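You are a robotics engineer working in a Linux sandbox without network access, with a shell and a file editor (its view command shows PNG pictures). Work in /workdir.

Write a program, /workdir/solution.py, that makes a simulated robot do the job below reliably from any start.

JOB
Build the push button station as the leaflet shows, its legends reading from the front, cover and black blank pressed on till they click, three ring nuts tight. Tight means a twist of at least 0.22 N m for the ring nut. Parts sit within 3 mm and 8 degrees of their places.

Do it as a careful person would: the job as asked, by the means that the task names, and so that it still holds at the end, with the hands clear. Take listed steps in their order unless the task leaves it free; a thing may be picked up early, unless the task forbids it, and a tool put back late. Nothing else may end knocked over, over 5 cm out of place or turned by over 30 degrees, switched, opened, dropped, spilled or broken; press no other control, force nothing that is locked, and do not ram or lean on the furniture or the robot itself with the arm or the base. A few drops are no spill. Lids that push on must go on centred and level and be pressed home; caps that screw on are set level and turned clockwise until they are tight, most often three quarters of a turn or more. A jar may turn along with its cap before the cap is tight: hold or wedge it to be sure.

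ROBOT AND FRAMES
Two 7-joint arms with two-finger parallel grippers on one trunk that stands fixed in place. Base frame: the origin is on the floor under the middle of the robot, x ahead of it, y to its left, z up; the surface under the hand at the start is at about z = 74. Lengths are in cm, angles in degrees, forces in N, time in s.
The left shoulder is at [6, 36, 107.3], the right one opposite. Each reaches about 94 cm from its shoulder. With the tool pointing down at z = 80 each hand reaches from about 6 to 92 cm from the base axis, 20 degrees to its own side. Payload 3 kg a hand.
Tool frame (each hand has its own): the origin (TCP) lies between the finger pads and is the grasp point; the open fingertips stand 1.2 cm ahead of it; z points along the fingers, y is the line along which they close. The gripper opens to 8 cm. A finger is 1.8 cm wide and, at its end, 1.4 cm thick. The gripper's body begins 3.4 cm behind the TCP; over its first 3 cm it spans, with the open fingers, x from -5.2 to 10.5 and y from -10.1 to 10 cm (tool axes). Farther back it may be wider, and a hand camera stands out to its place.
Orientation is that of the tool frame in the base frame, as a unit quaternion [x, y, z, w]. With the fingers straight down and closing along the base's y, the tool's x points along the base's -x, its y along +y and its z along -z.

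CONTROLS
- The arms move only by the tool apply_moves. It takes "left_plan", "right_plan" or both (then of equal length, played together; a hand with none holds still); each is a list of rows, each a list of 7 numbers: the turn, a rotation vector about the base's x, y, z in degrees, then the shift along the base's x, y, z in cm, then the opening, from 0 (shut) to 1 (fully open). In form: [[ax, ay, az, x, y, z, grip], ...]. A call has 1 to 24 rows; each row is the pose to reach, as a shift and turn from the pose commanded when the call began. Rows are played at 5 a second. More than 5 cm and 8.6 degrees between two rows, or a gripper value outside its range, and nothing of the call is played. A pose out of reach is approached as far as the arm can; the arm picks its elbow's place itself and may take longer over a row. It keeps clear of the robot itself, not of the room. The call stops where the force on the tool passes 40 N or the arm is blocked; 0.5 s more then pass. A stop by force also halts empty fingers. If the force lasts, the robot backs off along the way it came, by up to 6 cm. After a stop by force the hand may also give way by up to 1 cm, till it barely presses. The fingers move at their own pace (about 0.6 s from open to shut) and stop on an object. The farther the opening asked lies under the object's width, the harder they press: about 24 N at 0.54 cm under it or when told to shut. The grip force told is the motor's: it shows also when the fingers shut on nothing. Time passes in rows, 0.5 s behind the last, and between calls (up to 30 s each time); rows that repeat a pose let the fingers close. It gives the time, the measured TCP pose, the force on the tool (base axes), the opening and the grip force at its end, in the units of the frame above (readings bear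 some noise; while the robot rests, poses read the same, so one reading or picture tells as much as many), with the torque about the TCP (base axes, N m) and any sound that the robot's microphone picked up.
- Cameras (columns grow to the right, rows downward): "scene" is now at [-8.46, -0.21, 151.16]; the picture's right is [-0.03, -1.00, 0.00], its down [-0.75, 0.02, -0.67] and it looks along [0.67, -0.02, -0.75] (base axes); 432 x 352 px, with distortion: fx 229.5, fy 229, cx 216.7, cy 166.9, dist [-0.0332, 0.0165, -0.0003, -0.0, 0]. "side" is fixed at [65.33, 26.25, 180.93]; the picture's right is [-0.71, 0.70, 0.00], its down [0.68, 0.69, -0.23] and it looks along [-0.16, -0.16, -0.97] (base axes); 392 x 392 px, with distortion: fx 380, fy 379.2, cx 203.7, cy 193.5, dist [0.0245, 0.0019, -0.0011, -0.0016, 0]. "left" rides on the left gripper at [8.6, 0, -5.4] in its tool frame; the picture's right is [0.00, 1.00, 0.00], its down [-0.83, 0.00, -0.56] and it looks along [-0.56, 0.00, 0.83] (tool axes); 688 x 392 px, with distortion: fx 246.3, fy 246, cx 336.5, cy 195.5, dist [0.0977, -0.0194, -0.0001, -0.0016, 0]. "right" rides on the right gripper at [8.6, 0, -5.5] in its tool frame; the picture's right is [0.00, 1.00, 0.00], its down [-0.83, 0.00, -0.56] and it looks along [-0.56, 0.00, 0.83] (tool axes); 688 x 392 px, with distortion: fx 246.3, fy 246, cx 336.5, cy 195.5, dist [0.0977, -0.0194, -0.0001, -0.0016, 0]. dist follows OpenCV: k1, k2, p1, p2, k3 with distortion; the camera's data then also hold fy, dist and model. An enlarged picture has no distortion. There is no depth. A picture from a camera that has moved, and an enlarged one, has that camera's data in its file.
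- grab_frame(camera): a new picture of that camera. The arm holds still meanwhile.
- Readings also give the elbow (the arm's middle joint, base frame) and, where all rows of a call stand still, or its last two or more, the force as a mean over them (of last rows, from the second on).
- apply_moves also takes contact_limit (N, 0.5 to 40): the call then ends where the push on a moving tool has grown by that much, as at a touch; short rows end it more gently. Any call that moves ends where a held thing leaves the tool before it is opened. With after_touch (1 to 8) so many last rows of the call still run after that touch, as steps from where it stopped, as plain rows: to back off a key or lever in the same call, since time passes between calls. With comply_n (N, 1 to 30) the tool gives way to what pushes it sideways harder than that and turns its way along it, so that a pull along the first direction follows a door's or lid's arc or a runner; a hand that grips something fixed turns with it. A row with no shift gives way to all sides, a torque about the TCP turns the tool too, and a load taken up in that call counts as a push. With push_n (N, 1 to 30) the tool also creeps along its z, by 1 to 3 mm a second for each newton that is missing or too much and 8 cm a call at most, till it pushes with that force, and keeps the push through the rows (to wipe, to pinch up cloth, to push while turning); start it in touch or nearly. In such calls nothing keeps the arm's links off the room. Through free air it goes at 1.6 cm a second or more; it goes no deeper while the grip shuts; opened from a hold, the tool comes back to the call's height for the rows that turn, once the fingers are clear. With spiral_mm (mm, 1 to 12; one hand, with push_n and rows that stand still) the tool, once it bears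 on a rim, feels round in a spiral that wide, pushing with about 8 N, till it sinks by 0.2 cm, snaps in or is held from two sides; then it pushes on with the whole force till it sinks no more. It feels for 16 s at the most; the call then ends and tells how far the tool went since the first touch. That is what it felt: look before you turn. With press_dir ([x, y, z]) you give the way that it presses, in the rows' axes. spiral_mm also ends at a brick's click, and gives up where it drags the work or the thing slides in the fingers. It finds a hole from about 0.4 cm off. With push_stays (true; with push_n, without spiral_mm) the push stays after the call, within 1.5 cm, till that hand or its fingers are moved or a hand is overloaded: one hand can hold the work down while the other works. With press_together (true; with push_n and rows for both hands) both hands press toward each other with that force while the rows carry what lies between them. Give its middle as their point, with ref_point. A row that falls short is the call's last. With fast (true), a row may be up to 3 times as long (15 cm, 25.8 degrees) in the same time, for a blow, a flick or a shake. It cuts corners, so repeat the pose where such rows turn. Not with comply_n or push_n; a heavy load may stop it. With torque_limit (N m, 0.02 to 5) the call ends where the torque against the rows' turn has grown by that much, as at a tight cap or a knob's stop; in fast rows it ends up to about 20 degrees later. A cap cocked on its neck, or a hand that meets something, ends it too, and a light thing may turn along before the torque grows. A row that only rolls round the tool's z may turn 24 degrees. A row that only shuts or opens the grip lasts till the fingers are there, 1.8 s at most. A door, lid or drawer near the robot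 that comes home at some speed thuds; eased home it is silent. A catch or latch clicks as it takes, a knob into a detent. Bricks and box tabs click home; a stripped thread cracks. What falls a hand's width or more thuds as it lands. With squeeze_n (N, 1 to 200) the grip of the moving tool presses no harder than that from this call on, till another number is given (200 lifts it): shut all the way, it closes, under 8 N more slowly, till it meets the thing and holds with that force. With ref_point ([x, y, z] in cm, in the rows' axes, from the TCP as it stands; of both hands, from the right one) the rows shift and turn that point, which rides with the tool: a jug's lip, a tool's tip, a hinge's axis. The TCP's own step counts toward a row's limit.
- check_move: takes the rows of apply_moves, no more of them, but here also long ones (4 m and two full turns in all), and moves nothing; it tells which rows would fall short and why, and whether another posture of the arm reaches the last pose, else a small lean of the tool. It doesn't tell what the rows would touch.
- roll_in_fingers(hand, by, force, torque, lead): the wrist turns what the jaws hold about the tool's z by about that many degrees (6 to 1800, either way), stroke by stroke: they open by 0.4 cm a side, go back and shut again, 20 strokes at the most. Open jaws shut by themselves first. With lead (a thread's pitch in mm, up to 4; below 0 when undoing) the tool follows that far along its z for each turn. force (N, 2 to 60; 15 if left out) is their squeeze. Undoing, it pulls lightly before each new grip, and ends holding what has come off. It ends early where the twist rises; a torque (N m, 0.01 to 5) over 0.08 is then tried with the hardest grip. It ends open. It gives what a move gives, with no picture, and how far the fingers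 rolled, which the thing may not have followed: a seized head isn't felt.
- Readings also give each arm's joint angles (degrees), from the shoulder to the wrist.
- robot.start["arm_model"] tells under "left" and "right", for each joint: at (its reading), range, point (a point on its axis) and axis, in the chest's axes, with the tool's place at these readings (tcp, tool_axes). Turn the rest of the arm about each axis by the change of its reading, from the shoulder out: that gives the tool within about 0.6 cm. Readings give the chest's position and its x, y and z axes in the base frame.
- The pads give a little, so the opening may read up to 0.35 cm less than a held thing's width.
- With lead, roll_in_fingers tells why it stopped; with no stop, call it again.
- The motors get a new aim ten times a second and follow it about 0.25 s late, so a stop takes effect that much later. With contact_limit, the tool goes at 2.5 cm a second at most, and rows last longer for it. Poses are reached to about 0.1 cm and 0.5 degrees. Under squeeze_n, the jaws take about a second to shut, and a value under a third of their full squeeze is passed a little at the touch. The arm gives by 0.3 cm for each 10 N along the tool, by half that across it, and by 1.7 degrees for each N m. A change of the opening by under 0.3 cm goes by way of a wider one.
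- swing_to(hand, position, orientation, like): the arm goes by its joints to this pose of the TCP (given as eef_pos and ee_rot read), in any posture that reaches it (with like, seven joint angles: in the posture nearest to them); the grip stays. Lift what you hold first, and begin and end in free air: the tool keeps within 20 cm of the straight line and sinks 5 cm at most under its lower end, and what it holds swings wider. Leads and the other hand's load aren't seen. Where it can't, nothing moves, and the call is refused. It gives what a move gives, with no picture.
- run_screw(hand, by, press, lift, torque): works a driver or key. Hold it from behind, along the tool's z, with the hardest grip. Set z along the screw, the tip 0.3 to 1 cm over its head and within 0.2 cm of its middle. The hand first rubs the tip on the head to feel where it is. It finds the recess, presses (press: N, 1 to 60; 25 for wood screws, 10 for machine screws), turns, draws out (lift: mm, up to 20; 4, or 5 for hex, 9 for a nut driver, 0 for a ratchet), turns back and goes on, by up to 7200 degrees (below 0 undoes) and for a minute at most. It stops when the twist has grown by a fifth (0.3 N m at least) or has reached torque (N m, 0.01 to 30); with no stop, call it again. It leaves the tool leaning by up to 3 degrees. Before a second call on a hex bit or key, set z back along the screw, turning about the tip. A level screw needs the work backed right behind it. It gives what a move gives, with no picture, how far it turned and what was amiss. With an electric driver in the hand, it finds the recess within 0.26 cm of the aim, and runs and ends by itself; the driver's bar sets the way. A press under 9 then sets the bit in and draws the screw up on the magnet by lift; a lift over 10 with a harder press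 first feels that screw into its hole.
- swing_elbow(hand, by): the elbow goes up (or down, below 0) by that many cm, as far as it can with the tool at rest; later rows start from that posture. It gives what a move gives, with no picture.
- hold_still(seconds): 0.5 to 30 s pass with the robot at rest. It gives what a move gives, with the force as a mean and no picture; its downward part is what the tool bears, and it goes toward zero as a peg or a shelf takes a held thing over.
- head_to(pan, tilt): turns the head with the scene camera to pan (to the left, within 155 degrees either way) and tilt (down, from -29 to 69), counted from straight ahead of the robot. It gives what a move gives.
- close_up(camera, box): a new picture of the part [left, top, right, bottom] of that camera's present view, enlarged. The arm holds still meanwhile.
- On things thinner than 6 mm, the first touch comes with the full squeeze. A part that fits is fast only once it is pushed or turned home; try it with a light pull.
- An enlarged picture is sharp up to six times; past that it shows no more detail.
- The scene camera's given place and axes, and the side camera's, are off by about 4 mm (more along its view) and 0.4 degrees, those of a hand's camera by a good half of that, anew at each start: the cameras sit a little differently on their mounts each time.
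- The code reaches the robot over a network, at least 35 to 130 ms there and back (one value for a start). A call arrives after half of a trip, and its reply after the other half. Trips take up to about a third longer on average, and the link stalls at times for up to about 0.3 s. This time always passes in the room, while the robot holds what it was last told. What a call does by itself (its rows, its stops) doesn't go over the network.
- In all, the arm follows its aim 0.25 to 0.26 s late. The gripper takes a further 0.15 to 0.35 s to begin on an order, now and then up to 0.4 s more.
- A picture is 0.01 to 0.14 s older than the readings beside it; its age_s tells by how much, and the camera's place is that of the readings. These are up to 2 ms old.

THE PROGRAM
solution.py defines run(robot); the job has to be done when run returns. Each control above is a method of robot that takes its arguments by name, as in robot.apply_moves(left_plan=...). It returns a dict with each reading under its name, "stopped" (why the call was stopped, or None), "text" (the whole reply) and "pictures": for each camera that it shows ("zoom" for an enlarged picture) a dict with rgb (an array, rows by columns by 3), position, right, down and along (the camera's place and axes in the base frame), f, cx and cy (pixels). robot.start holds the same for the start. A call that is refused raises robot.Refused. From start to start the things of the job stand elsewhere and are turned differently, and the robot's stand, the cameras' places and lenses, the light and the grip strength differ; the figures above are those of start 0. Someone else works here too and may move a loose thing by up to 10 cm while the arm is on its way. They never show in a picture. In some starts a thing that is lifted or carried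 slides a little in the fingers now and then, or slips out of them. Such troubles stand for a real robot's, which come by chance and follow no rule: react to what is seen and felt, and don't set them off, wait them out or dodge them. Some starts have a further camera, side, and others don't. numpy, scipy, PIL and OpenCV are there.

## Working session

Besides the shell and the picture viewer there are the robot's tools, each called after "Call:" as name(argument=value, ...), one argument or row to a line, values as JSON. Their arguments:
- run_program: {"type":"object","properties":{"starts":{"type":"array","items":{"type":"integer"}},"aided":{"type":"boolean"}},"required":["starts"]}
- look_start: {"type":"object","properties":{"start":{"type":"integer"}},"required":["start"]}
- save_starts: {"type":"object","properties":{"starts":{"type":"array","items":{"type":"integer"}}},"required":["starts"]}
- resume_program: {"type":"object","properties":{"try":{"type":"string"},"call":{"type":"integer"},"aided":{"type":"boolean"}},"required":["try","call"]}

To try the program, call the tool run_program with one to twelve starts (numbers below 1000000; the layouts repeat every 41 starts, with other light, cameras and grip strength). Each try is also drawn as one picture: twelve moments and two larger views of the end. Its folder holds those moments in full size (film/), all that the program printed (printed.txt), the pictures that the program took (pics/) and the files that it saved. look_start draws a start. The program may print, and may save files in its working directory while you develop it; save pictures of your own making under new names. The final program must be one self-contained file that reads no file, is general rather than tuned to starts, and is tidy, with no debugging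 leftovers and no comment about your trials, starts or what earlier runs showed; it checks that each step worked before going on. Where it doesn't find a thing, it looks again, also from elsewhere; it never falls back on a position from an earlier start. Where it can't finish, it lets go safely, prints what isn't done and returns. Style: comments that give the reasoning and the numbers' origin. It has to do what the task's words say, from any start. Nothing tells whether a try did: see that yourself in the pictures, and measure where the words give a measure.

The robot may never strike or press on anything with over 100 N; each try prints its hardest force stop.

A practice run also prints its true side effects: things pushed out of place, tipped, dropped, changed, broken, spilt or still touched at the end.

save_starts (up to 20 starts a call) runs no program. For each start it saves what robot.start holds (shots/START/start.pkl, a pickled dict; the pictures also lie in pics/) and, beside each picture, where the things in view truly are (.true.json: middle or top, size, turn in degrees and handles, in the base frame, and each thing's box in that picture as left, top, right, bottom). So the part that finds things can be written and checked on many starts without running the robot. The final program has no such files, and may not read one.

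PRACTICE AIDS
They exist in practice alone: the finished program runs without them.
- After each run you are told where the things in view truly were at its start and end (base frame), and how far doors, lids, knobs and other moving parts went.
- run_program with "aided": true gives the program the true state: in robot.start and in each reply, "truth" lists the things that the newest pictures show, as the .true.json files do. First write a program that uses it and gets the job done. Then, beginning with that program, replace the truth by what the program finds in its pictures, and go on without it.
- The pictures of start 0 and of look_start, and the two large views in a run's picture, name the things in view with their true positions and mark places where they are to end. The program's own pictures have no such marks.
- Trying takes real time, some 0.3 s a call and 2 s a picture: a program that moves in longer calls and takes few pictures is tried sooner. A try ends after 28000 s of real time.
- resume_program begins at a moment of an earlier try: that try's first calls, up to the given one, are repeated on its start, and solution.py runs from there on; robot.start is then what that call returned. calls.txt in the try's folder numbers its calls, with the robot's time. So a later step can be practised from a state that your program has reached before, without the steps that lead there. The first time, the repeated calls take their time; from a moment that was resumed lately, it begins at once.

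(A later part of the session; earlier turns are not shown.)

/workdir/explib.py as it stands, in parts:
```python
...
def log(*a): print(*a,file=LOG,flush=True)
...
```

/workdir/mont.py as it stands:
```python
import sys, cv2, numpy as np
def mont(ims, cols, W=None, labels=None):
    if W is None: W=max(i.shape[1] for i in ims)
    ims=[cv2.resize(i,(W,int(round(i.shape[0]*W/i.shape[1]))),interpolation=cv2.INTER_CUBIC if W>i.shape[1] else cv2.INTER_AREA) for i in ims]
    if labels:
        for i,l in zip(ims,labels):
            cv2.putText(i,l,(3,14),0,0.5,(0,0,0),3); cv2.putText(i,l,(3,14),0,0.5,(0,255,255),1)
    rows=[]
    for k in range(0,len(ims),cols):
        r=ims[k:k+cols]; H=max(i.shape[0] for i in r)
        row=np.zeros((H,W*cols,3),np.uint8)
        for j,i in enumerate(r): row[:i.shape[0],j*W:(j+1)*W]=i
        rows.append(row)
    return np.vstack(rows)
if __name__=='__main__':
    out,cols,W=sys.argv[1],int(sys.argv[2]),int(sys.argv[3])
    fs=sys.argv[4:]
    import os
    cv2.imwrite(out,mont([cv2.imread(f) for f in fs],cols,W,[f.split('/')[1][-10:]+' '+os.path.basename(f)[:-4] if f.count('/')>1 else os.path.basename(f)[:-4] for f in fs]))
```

Call:
run_program(
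  starts=[0,16,18,5],
  aided=true,
)

```text
start 0: the program ran to its end; ended at 61 s after 52 calls; force stops 0; side effects: none; picture: runs/012_start0/film.png
truly, at the start (base frame, cm): white button operator middle [72.9, 17.4, 77.8], turned -37.0 degrees; white legend plate middle [44.0, -28.0, 75.9], turned -90.0 degrees; green button operator middle [59.9, 38.2, 75.9], turned 148.0 degrees; green legend plate middle [44.0, -35.0, 75.9], turned -90.0 degrees; red button operator middle [72.6, 1.2, 77.4], turned 103.0 degrees; red legend plate middle [44.0, -21.0, 75.9], turned -90.0 degrees; station cover middle [64.8, -3.0, 76.5], turned -90.0 degrees; ring nut middle [55.0, -22.5, 75.4], turned -90.0 degrees; ring nut middle [60.4, -25.2, 75.4], turned -172.0 degrees; ring nut middle [53.7, -28.5, 75.4], turned -166.0 degrees; black hole blank middle [63.1, 17.6, 75.7], turned 47.0 degrees; station box middle [53.0, -2.0, 76.8], turned -90.0 degrees; green kit board middle [54.0, -3.0, 75.0], turned -90.0 degrees; leaflet middle [92.4, 0.6, 87.3], turned -107.0 degrees; blue work shirt middle [66.7, -52.7, 78.4]
truly, at the end (base frame, cm): white button operator middle [72.9, 17.4, 77.8], turned -37.0 degrees; white legend plate middle [44.0, -28.0, 75.9], turned -90.0 degrees; green button operator middle [59.9, 38.2, 75.9], turned 148.0 degrees; green legend plate middle [44.0, -35.0, 75.9], turned -90.0 degrees; red button operator middle [72.6, 1.2, 77.4], turned 103.0 degrees; red legend plate middle [44.0, -21.0, 75.9], turned -90.0 degrees; station cover middle [64.8, -3.0, 76.5], turned -90.0 degrees; ring nut middle [55.0, -22.5, 75.4], turned -90.0 degrees; ring nut middle [60.4, -25.2, 75.4], turned -172.0 degrees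; ring nut middle [53.7, -28.5, 75.4], turned -166.0 degrees; black hole blank middle [63.1, 17.6, 75.7], turned 47.0 degrees; green kit board middle [54.0, -3.0, 75.0], turned -90.0 degrees; station box middle [53.0, -2.0, 76.8], turned -90.0 degrees; blue work shirt middle [66.7, -52.7, 78.4]
wall 5212 78

start 16: the program ran to its end; ended at 67 s after 52 calls; force stops 0; side effects: none; picture: runs/012_start16/film.png
truly, at the start (base frame, cm): white button operator middle [64.1, 11.7, 77.3], turned 56.0 degrees; white legend plate middle [34.0, -43.0, 75.9], turned -90.0 degrees; green button operator middle [42.6, 12.6, 78.3], turned -122.0 degrees; green legend plate middle [34.0, -50.0, 75.9], turned -90.0 degrees; red button operator middle [69.2, 10.5, 77.4], turned -37.0 degrees; red legend plate middle [34.0, -36.0, 75.9], turned -90.0 degrees; station cover middle [54.8, -18.0, 76.5], turned -90.0 degrees; ring nut middle [45.0, -37.5, 75.4], turned -90.0 degrees; ring nut middle [51.2, -40.4, 75.4], turned 27.0 degrees; ring nut middle [44.6, -47.4, 75.4], turned -41.0 degrees; black hole blank middle [55.0, 2.0, 75.7], turned -90.0 degrees; station box middle [43.0, -17.0, 76.8], turned -90.0 degrees; green kit board middle [44.0, -18.0, 75.0], turned -90.0 degrees; leaflet middle [76.5, -18.0, 87.3], turned -89.0 degrees
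truly, at the end (base frame, cm): white button operator middle [64.1, 11.7, 77.3], turned 56.0 degrees; white legend plate middle [34.0, -43.0, 75.9], turned -90.0 degrees; green button operator middle [42.6, 12.6, 78.3], turned -122.0 degrees; green legend plate middle [34.0, -50.0, 75.9], turned -90.0 degrees; red button operator middle [69.2, 10.5, 77.4], turned -37.0 degrees; red legend plate middle [34.0, -36.0, 75.9], turned -90.0 degrees; station cover middle [54.8, -18.0, 76.5], turned -90.0 degrees; ring nut middle [45.0, -37.5, 75.4], turned -90.0 degrees; ring nut middle [51.2, -40.4, 75.4], turned 27.0 degrees; ring nut middle [44.6, -47.4, 75.4], turned -41.0 degrees; black hole blank middle [55.0, 2.0, 75.7], turned -90.0 degrees; blue work shirt middle [56.7, -67.7, 78.4]; green kit board middle [44.0, -18.0, 75.0], turned -90.0 degrees; station box middle [43.0, -17.0, 76.8], turned -90.0 degrees; leaflet middle [76.7, -18.1, 87.3], turned -89.0 degrees
wall 5213 84

start 18: the program ran to its end; ended at 56 s after 47 calls; force stops 0; side effects: none; picture: runs/012_start18/film.png
truly, at the start (base frame, cm): white button operator middle [40.1, 2.2, 77.4], turned 13.0 degrees; white legend plate middle [49.0, -43.0, 75.9], turned -90.0 degrees; green button operator middle [80.6, -9.3, 77.4], turned 0.0 degrees; green legend plate middle [49.0, -50.0, 75.9], turned -90.0 degrees; red button operator middle [49.9, 2.3, 78.3], turned 57.0 degrees; red legend plate middle [49.0, -36.0, 75.9], turned -90.0 degrees; station cover middle [70.0, -28.9, 76.2], turned -73.0 degrees; ring nut middle [60.0, -37.5, 75.4], turned -90.0 degrees; ring nut middle [65.0, -43.7, 75.4], turned -90.0 degrees; ring nut middle [58.7, -47.3, 75.4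], turned -136.0 degrees; black hole blank middle [70.0, 2.0, 75.7], turned -90.0 degrees; station box middle [58.0, -17.0, 76.8], turned -90.0 degrees; green kit board middle [59.0, -18.0, 75.0], turned -90.0 degrees; blue work shirt middle [71.7, -67.7, 78.4]
truly, at the end (base frame, cm): white button operator middle [40.1, 2.2, 77.4], turned 13.0 degrees; white legend plate middle [49.0, -43.0, 75.9], turned -90.0 degrees; green button operator middle [80.6, -9.3, 77.4], turned 0.0 degrees; green legend plate middle [49.0, -50.0, 75.9], turned -90.0 degrees; red button operator middle [49.9, 2.3, 78.3], turned 57.0 degrees; red legend plate middle [49.0, -36.0, 75.9], turned -90.0 degrees; station cover middle [70.0, -28.9, 76.2], turned -73.0 degrees; ring nut middle [60.0, -37.5, 75.4], turned -90.0 degrees; ring nut middle [65.0, -43.7, 75.4], turned -90.0 degrees; ring nut middle [58.7, -47.3, 75.4], turned -136.0 degrees; black hole blank middle [70.0, 2.0, 75.7], turned -90.0 degrees; blue work shirt middle [71.7, -67.7, 78.4]; green kit board middle [59.0, -18.0, 75.0], turned -90.0 degrees; station box middle [58.0, -17.0, 76.8], turned -90.0 degrees
wall 5213 70

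start 5: the program ran to its end; ended at 57 s after 52 calls; force stops 0; side effects: none; picture: runs/012_start5/film.png
truly, at the start (base frame, cm): white button operator middle [35.8, 10.7, 77.4], turned -94.0 degrees; white legend plate middle [44.0, -23.0, 75.9], turned -90.0 degrees; green button operator middle [39.3, 35.6, 78.3], turned -164.0 degrees; green legend plate middle [44.0, -30.0, 75.9], turned -90.0 degrees; red button operator middle [48.4, 24.9, 78.3], turned -90.0 degrees; red legend plate middle [44.0, -16.0, 75.9], turned -90.0 degrees; station cover middle [65.4, -0.1, 76.5], turned 80.0 degrees; ring nut middle [55.0, -17.5, 75.4], turned -90.0 degrees; ring nut middle [60.0, -23.7, 75.4], turned -90.0 degrees; ring nut middle [55.0, -29.9, 75.4], turned -90.0 degrees; black hole blank middle [66.4, 20.5, 75.7], turned -136.0 degrees; station box middle [53.0, 3.0, 76.8], turned -90.0 degrees; green kit board middle [54.0, 2.0, 75.0], turned -90.0 degrees
truly, at the end (base frame, cm): white button operator middle [35.8, 10.7, 77.4], turned -94.0 degrees; white legend plate middle [44.0, -23.0, 75.9], turned -90.0 degrees; green button operator middle [39.3, 35.6, 78.3], turned -164.0 degrees; green legend plate middle [44.0, -30.0, 75.9], turned -90.0 degrees; red button operator middle [48.4, 24.9, 78.3], turned -90.0 degrees; red legend plate middle [44.0, -16.0, 75.9], turned -90.0 degrees; station cover middle [65.4, -0.1, 76.5], turned 80.0 degrees; ring nut middle [55.0, -17.5, 75.4], turned -90.0 degrees; ring nut middle [60.0, -23.7, 75.4], turned -90.0 degrees; ring nut middle [55.0, -29.9, 75.4], turned -90.0 degrees; black hole blank middle [66.4, 20.5, 75.7], turned -136.0 degrees; blue work shirt middle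 [66.7, -47.7, 78.4]; green kit board middle [54.0, 2.0, 75.0], turned -90.0 degrees; station box middle [53.0, 3.0, 76.8], turned -90.0 degrees
wall 5213 76
```

```bash
cd /workdir; for d in runs/012*; do grep -v "stop None" $d/log.txt | grep -v "times;" | cut -c1-200 | head -5; done; python3 mont.py tmp/m.png 3 640 $(ls runs/012_start16/pics/*_zoom.png | head -3) $(ls runs/012_start18/pics/*_zoom.png | head -3)
```

```text
[]
[]
[]
[]
```

View /workdir/tmp/m.png

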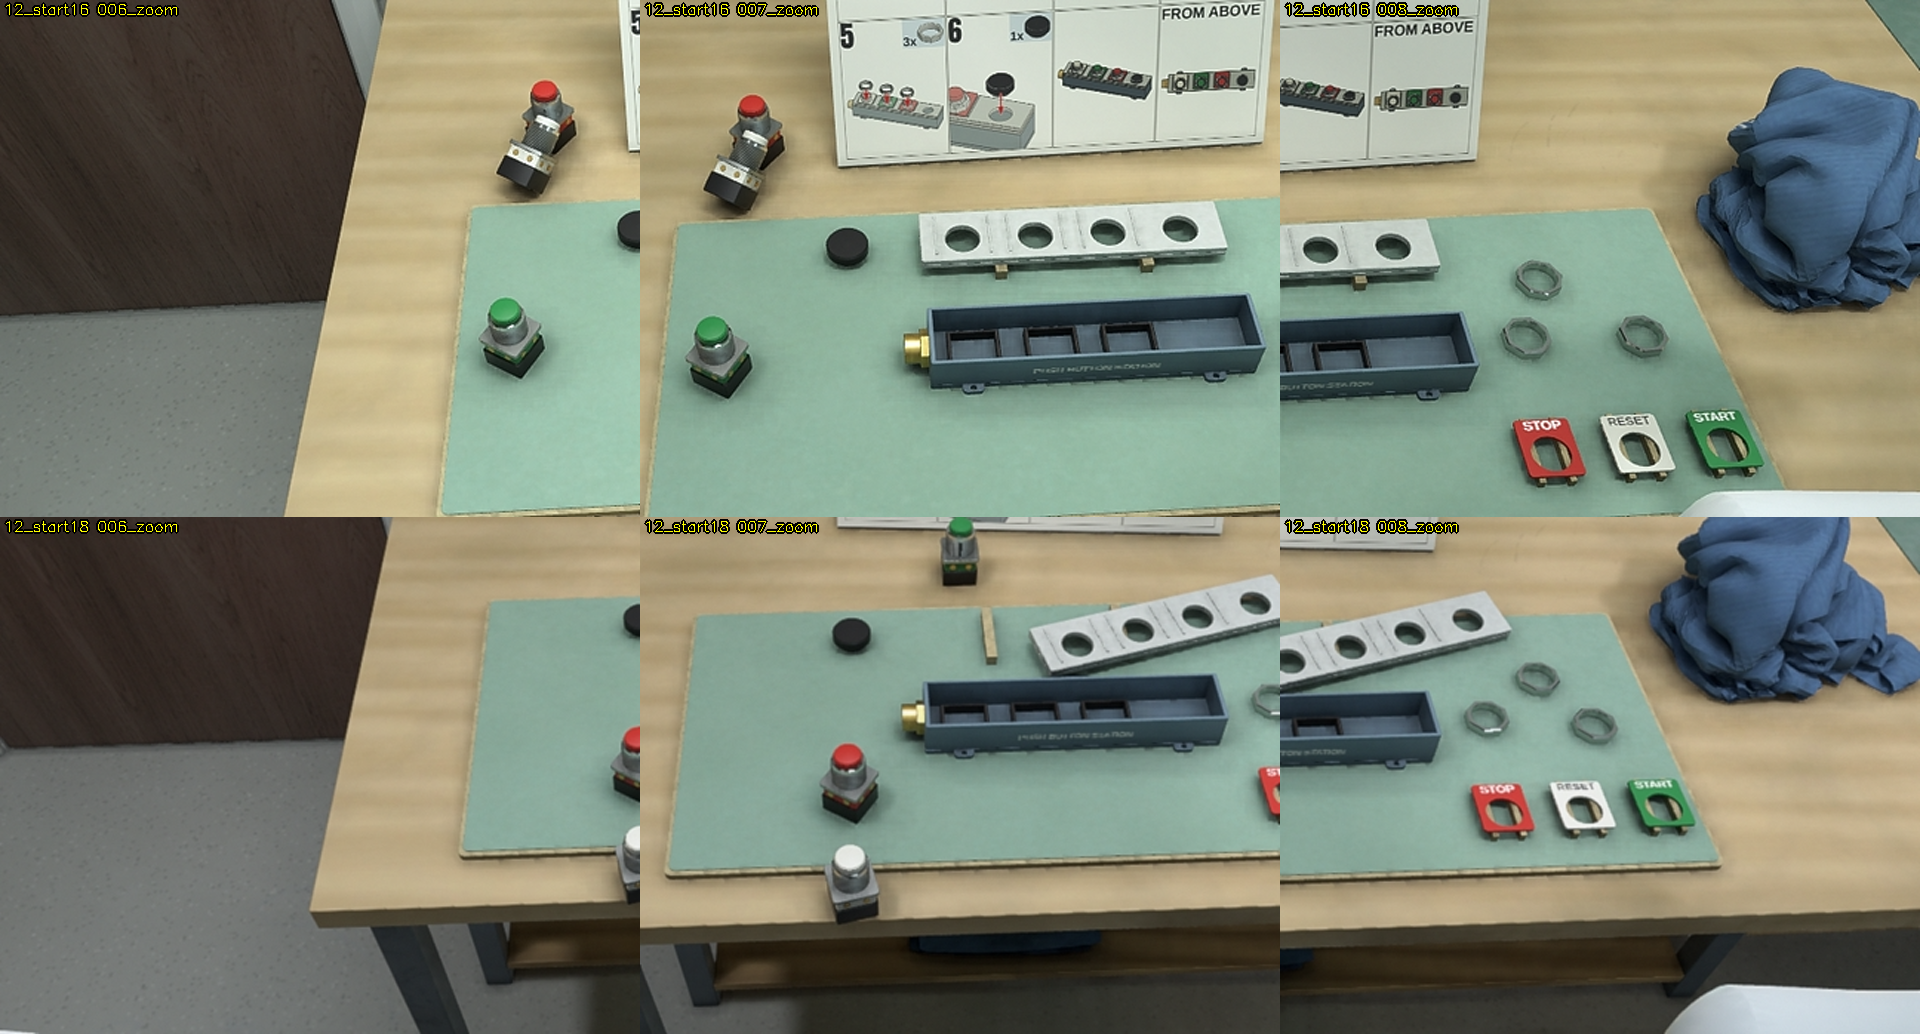

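```bash
cd /workdir; ls; ls runs; cat explib.py; cat vis.py; cat tr.py; cat mont.py
```

```text
exp1.py
exp2.py
exp3.py
exp4.py
exp5.py
exp6.py
exp7.py
exp8.py
exp9.py
explib.py
mont.py
pics
runs
shots
solution.py
start0
tmp
tr.py
vis.py
002_start0
003_start1
003_start2
003_start3
004_start1
004_start3
004_start4
004_start41
004_start5
005_start2
006_start2
007_start2
008_start2
009_start2
010_start2
011_start2
012_start0
012_start16
012_start18
012_start5
import numpy as np, pickle, time
from scipy.spatial.transform import Rotation as Rot
DOWN=Rot.from_quat([0,1,0,0])
def Rz(a): return Rot.from_euler('z',a,degrees=True)
def Ry(a): return Rot.from_euler('y',a,degrees=True)
def Rx(a): return Rot.from_euler('x',a,degrees=True)
LOG=open('log.txt','w')
def log(*a): print(*a,file=LOG,flush=True)
class B:
    def __init__(s,robot):
        s.r=robot; s.last=robot.start; s.grip={'left':1.0,'right':1.0}; s.log=[]
        s.T={t['name']:t for t in robot.start.get('truth',[])}
    def pose(s,h): return np.array(s.last[h+'_eef_pos']),Rot.from_quat(s.last[h+'_ee_rot'])
    def show(s,h,tag=''):
        l=s.last
        if getattr(s,'quiet',0): return
        log(tag,h,'t',l['t'],l[h+'_eef_pos'],l[h+'_ee_rot'],'F',l[h+'_wrist_force'],'T',l[h+'_ft_torque'],'w',l[h+'_gripper_width'],l[h+'_finger_force'],'stop',l['stopped'] and l['stopped'][:75],{k:v for k,v in l.items() if not k.startswith(('left','right','chest','head','stopped')) and k not in('t','stopped','text','pictures','truth')})
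    def rows(s,h,rows,tag='rows',**k):
        s.last=s.r.apply_moves(**{h+'_plan':[[float(x) for x in r] for r in rows]},**k); s.show(h,tag)
    def go(s,h,p,R,grip=None,step=4.5,hold=0,**k):
        if grip is not None: s.grip[h]=grip
        p0,R0=s.pose(h); d=np.array(p)-p0; rv=(R*R0.inv()).as_rotvec(degrees=True)
        n=int(max(1,np.ceil(np.linalg.norm(d)/step),np.ceil(np.linalg.norm(rv)/8)))
        if n>24 and step<4: raise RuntimeError('too far')
        n=min(n,24)
        rows=[[*(rv*i/n),*(d*i/n),s.grip[h]] for i in range(1,n+1)]
        rows+=[rows[-1]]*min(hold,24-n)
        s.rows(h,rows,'go %s'%np.round(p,2),**k)
    def setgrip(s,h,g,**k):
        s.grip[h]=g; s.rows(h,[[0,0,0,0,0,0,g]]*2,'grip',**k)
    def grab(s,cam,tag='grab'):
        r=s.r.grab_frame(camera=cam); c=r['pictures'][cam]
        s.log.append((tag,c,{k:v for k,v in s.last.items() if k!='pictures'},r.get('truth')))
        s.T.update({t['name']:t for t in r.get('truth',[])})
        return c
    def cam(s,h):
        p,R=s.pose(h)
        return dict(position=p+R.apply([8.57,0,-5.5]),right=R.apply([0,1,0]),down=R.apply([-.827,0,-.562]),along=R.apply([-.562,0,.827]),f=246.3,cx=336.5,cy=195.5,rgb=np.zeros((392,688,1)))
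    def zoom(s,cam,P,half,tag,c=None):
        c=c or s.cam(cam)
        d=np.array(P)-c['position']; z=d@c['along']; u=c['cx']+c['f']*(d@c['right'])/z; v=c['cy']+c['f']*(d@c['down'])/z
        H,W=c['rgb'].shape[:2]; w=c['f']*half/z; hh=w*H/W
        if cam!='scene': w,hh=w*W/H,w
        r=s.r.close_up(camera=cam,box=[float(max(0,u-w)),float(max(0,v-hh)),float(min(W,u+w)),float(min(H,v+hh))])
        log(len(s.log),tag,r['text'],r['pictures']['zoom']['rgb'].shape)
        s.log.append((tag,r['pictures']['zoom'],{k:v for k,v in s.last.items() if k!='pictures'},r.get('truth')))
        s.T.update({t['name']:t for t in r.get('truth',[])})
    def view(s,h,P,R,dist,half,tag):
        p=np.array(P)-R.apply([-.562,0,.827])*dist-R.apply([8.57,0,-5.5])
        s.go(h,p,R,hold=2); s.zoom(h,P,half,tag)
    def save(s): pickle.dump(s.log,open('log.pkl','wb'))
def exact(b,h,p,R,n=3):
    for i in range(6):
        q,Q=b.pose(h)
        ok=(Q*R.inv()).magnitude()<0.006
        if np.linalg.norm(q-p)<0.07 and ok: break
        b.quiet=True
        b.go(h,p,Q if ok else R,hold=1)
    b.quiet=False; b.show(h,'exact%d %s'%(i,np.round(p,2)))
def short(T,*names):
    for n in names: log('   TRUE',n,T[n]['centre'],T[n]['yaw'],T[n]['tilt'],T[n]['foot_top_z'])
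import numpy as np, cv2, pickle
np.set_printoptions(precision=3,suppress=True,linewidth=160)
def proj(c,P):
    d=np.asarray(P,float)-c['position']; z=d@c['along']; x=(d@c['right'])/z; y=(d@c['down'])/z
    if 'dist' in c:
        k1,k2,p1,p2,k3=c['dist']; r=x*x+y*y; g=1+r*(k1+r*(k2+r*k3))
        x,y=x*g+2*p1*x*y+p2*(r+2*x*x), y*g+p1*(r+2*y*y)+2*p2*x*y
    return np.stack([c['cx']+c['f']*x,c['cy']+c.get('fy',c['f'])*y],-1)
def ortho(c,O,U,V,nu,nv,res):
    u=(np.arange(nu)-(nu-1)/2)*res; v=(np.arange(nv)-(nv-1)/2)*res
    P=np.array(O)+u[None,:,None]*np.array(U)+v[:,None,None]*np.array(V)
    m=proj(c,P).astype(np.float32)
    return cv2.remap(c['rgb'],m[...,0],m[...,1],cv2.INTER_LINEAR)
def edges(c,O,U,L,thr=6,w=0.1,V=None):
    res=0.005; n=int(2*L/res)+1
    V=V if V is not None else np.cross([0,0,1],U)
    im=ortho(c,O,U,V,n,9,res).astype(float).mean(0)
    from scipy.ndimage import gaussian_filter1d as g
    d=np.linalg.norm(g(im,3,axis=0,order=1),axis=1)*10
    k=[i for i in range(1,n-1) if d[i]>thr and d[i]>=d[i-1] and d[i]>d[i+1]]
    return [(round((i-(n-1)/2)*res,3),int(d[i])) for i in k]
import json,glob,pickle
def truth(s):
    T={}
    for f in sorted(glob.glob(f'/workdir/shots/{s}/pics/*.true.json')):
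        for t in json.load(open(f))['things']:
            T[(t['name'],tuple(t['centre']) if 'centre' in t else None)]=t
    return list(T.values())
import sys, cv2, numpy as np
def mont(ims, cols, W=None, labels=None):
    if W is None: W=max(i.shape[1] for i in ims)
    ims=[cv2.resize(i,(W,int(round(i.shape[0]*W/i.shape[1]))),interpolation=cv2.INTER_CUBIC if W>i.shape[1] else cv2.INTER_AREA) for i in ims]
    if labels:
        for i,l in zip(ims,labels):
            cv2.putText(i,l,(3,14),0,0.5,(0,0,0),3); cv2.putText(i,l,(3,14),0,0.5,(0,255,255),1)
    rows=[]
    for k in range(0,len(ims),cols):
        r=ims[k:k+cols]; H=max(i.shape[0] for i in r)
        row=np.zeros((H,W*cols,3),np.uint8)
        for j,i in enumerate(r): row[:i.shape[0],j*W:(j+1)*W]=i
        rows.append(row)
    return np.vstack(rows)
if __name__=='__main__':
    out,cols,W=sys.argv[1],int(sys.argv[2]),int(sys.argv[3])
    fs=sys.argv[4:]
    import os
    cv2.imwrite(out,mont([cv2.imread(f) for f in fs],cols,W,[f.split('/')[1][-10:]+' '+os.path.basename(f)[:-4] if f.count('/')>1 else os.path.basename(f)[:-4] for f in fs]))
```

```bash
cd /workdir; cat exp9.py; ls shots/0 shots/0/pics; python3 -c "
import json;d=json.load(open('shots/0/pics/'+[f for f in __import__('os').listdir('shots/0/pics') if 'scene.true' in f][0]));print(json.dumps(d)[:3500])"
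```

```text
def run(robot):
    t0=time.time()
    b=B(robot); T=b.T
    C=lambda n: np.array(T[n]['centre'])
    bx=C('station box')+[0,-1,0]
    b.go('left',[35,60,105],DOWN); b.go('right',[35,-65,105],DOWN)
    b.last=robot.head_to(pan=-3,tilt=52); log(list(b.last['pictures']))
    c=b.grab('scene','scene')
    for y in (30,-8,-46): b.zoom('scene',[52,y,75],28,'tile',c)
    allT=b.log[0][3]
    def hover(h,P,yaw,up,half,tag):
        b.go(h,np.array(P)+[0,0,up],Rz(yaw)*DOWN); b.zoom(h,P,half,tag)
    for h in ('left','right'):
        for yaw,dy in ((0,0),(70,0),(-70,0)):
            hover(h,bx+[0,dy,2],yaw,14,11,'cal')
        b.view(h,bx+[0,0,2],Ry(25)*DOWN,26,11,'cal')
        if h=='left':
            for col in ('white','green','red'):
                P=C(col+' button operator')
                if np.hypot(P[0]-6,P[1]-36)>78: continue
                hover(h,P,0,14,8,col+' button operator'); b.grab(h,'wide')
                hover(h,P,35,8,5,col+' button operator')
            hover(h,C('black hole blank'),0,14,6,'black hole blank')
            b.go(h,[35,60,105],DOWN)
        else:
            hover(h,C('station cover'),0,15,11,'station cover')
            hover(h,C('white legend plate'),0,12,7,'plates')
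            for t in allT:
                if t['name']=='ring nut': hover(h,t['centre'],0,11,5,'ring nut')
            b.grab(h,'wide')
    b.save()
    print('wall',round(t0%10000),round(time.time()-t0))
shots/0:
pics
start.pkl

shots/0/pics:
000_left.json
000_left.png
000_left.true.json
000_right.json
000_right.png
000_right.true.json
000_scene.json
000_scene.png
000_scene.true.json
000_side.json
000_side.png
000_side.true.json
{"time_s": 0.0, "things": [{"name": "white button operator", "centre": [72.9, 17.4, 77.8], "size": [3.8, 3.8, 6.8], "yaw": -37.0, "tilt": 16, "foot_top_z": [73.9, 81.6], "box": [169, 136, 181, 152]}, {"name": "white legend plate", "centre": [44.0, -28.0, 75.9], "size": [4.4, 5.1, 0.3], "yaw": -90.0, "tilt": 0, "foot_top_z": [75.8, 76.1], "box": [277, 188, 290, 199]}, {"name": "green button operator", "centre": [59.9, 38.2, 75.9], "size": [3.8, 3.8, 6.8], "yaw": 148.0, "tilt": 88, "foot_top_z": [73.9, 77.9], "box": [118, 162, 135, 175]}, {"name": "green legend plate", "centre": [44.0, -35.0, 75.9], "size": [4.4, 5.1, 0.3], "yaw": -90.0, "tilt": 0, "foot_top_z": [75.8, 76.1], "box": [294, 188, 308, 199]}, {"name": "red button operator", "centre": [72.6, 1.2, 77.4], "size": [3.8, 3.8, 6.8], "yaw": 103.0, "tilt": 0, "foot_top_z": [74.0, 80.8], "box": [205, 137, 214, 151]}, {"name": "red legend plate", "centre": [44.0, -21.0, 75.9], "size": [4.4, 5.1, 0.3], "yaw": -90.0, "tilt": 0, "foot_top_z": [75.8, 76.1], "box": [260, 189, 273, 200]}, {"name": "station cover", "centre": [64.8, -3.0, 76.5], "size": [27.0, 5.6, 1.6], "yaw": -90.0, "tilt": 0, "foot_top_z": [75.7, 77.3], "box": [188, 151, 249, 163]}, {"name": "ring nut", "centre": [55.0, -22.5, 75.4], "size": [3.8, 3.8, 1.0], "yaw": -90.0, "tilt": 0, "foot_top_z": [74.9, 75.9], "box": [260, 170, 269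, 178]}, {"name": "ring nut", "centre": [60.4, -25.2, 75.4], "size": [3.8, 3.8, 1.0], "yaw": -172.0, "tilt": 0, "foot_top_z": [74.9, 75.9], "box": [264, 161, 273, 169]}, {"name": "ring nut", "centre": [53.7, -28.5, 75.4], "size": [3.8, 3.8, 1.0], "yaw": -166.0, "tilt": 0, "foot_top_z": [74.9, 75.9], "box": [274, 172, 285, 181]}, {"name": "black hole blank", "centre": [63.1, 17.6, 75.7], "size": [3.8, 3.8, 1.7], "yaw": 47.0, "tilt": 0, "foot_top_z": [74.9, 76.6], "box": [169, 157, 177, 165]}, {"name": "station box", "centre": [53.0, -2.0, 76.8], "size": [29.0, 7.0, 3.8], "yaw": -90.0, "tilt": 0, "foot_top_z": [74.9, 78.7], "box": [182, 168, 253, 186]}, {"name": "green kit board", "centre": [54.0, -3.0, 75.0], "size": [72.0, 32.0, 2.1], "yaw": -90.0, "tilt": 0, "foot_top_z": [74.0, 76.1], "box": [127, 151, 313, 213]}, {"name": "leaflet", "centre": [92.4, 0.6, 87.3], "size": [42.0, 19.3, 26.5], "yaw": -107.0, "tilt": 0, "foot_top_z": [74.0, 100.5], "box": [168, 67, 253, 142]}, {"name": "blue work shirt", "centre": [66.7, -52.7, 78.4], "corners": [[57.7, -45.6, 74.3], [60.2, -67.5, 74.7], [75.2, -62.8, 74.2], [73.0, -45.2, 80.1]], "top_z": 88.4, "box": [302, 123, 361, 171]}]}
```

```bash
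cd /workdir; cat > tmp/d1.py <<'E'
import pickle,cv2,sys
sys.path.insert(0,'/workdir')
from mont import mont
L=pickle.load(open('runs/012_start0/log.pkl','rb'))
for i,(t,c,r,T) in enumerate(L): print(i,t,c['rgb'].shape,round(c['f']),c['position'],end=' | ')
print(L[1][1].keys(), L[0][1].keys())
cv2.imwrite('tmp/m.png',mont([c['rgb'][...,::-1].copy() for t,c,r,T in L[:4]],2,864))
cv2.imwrite('tmp/m2.png',mont([c['rgb'][...,::-1].copy() for t,c,r,T in L[4:]],4,480,[t for t,c,r,T in L[4:]]))
E
python3 tmp/d1.py
```

```text
0 scene (352, 432, 3) 230 [ -8.81  -0.4  150.66] | 1 tile (349, 432, 3) 725 [ -8.81  -0.4  150.66] | 2 tile (349, 432, 3) 739 [ -8.81  -0.4  150.66] | 3 tile (349, 432, 3) 742 [ -8.81  -0.4  150.66] | 4 cal (389, 688, 3) 381 [44.49 -2.99 98.45] | 5 cal (389, 688, 3) 379 [ 50.14 -10.96  98.37] | 6 cal (389, 688, 3) 382 [49.93  5.15 98.49] | 7 cal (389, 688, 3) 467 [ 48.88  -2.85 104.68] | 8 white button operator (389, 688, 3) 517 [64.44 17.39 97.42] | 9 wide (392, 688, 3) 246 [64.45 17.42 97.41] | 10 white button operator (389, 688, 3) 627 [65.79 12.58 91.41] | 11 green button operator (389, 688, 3) 518 [51.47 38.24 95.54] | 12 wide (392, 688, 3) 246 [51.48 38.24 95.54] | 13 green button operator (389, 688, 3) 629 [52.83 33.39 89.63] | 14 red button operator (389, 688, 3) 516 [64.06  1.17 96.94] | 15 wide (392, 688, 3) 246 [64.04  1.14 96.93] | 16 red button operator (389, 688, 3) 628 [65.57 -3.59 91.14] | 17 black hole blank (389, 688, 3) 688 [54.68 17.52 95.45] | 18 cal (389, 688, 3) 382 [44.43 -2.92 98.27] | 19 cal (389, 688, 3) 381 [ 50.13 -11.13  98.25] | 20 cal (389, 688, 3) 382 [50.02  4.93 98.34] | 21 cal (389, 688, 3) 466 [ 48.86  -3.03 104.42] | 22 station cover (389, 688, 3) 396 [56.17 -3.02 96.95] | 23 plates (389, 688, 3) 543 [ 35.32 -28.11  93.24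] | 24 ring nut (389, 688, 3) 721 [ 46.53 -22.47  91.83] | 25 ring nut (389, 688, 3) 733 [ 51.77 -25.37  92.08] | 26 ring nut (389, 688, 3) 721 [ 45.05 -28.5   91.7 ] | 27 wide (392, 688, 3) 246 [ 45.07 -28.5   91.71] | dict_keys(['position', 'right', 'down', 'along', 'f', 'cx', 'cy', 'age_s', 'rgb']) dict_keys(['position', 'right', 'down', 'along', 'f', 'cx', 'cy', 'fy', 'dist', 'model', 'age_s', 'rgb'])
```

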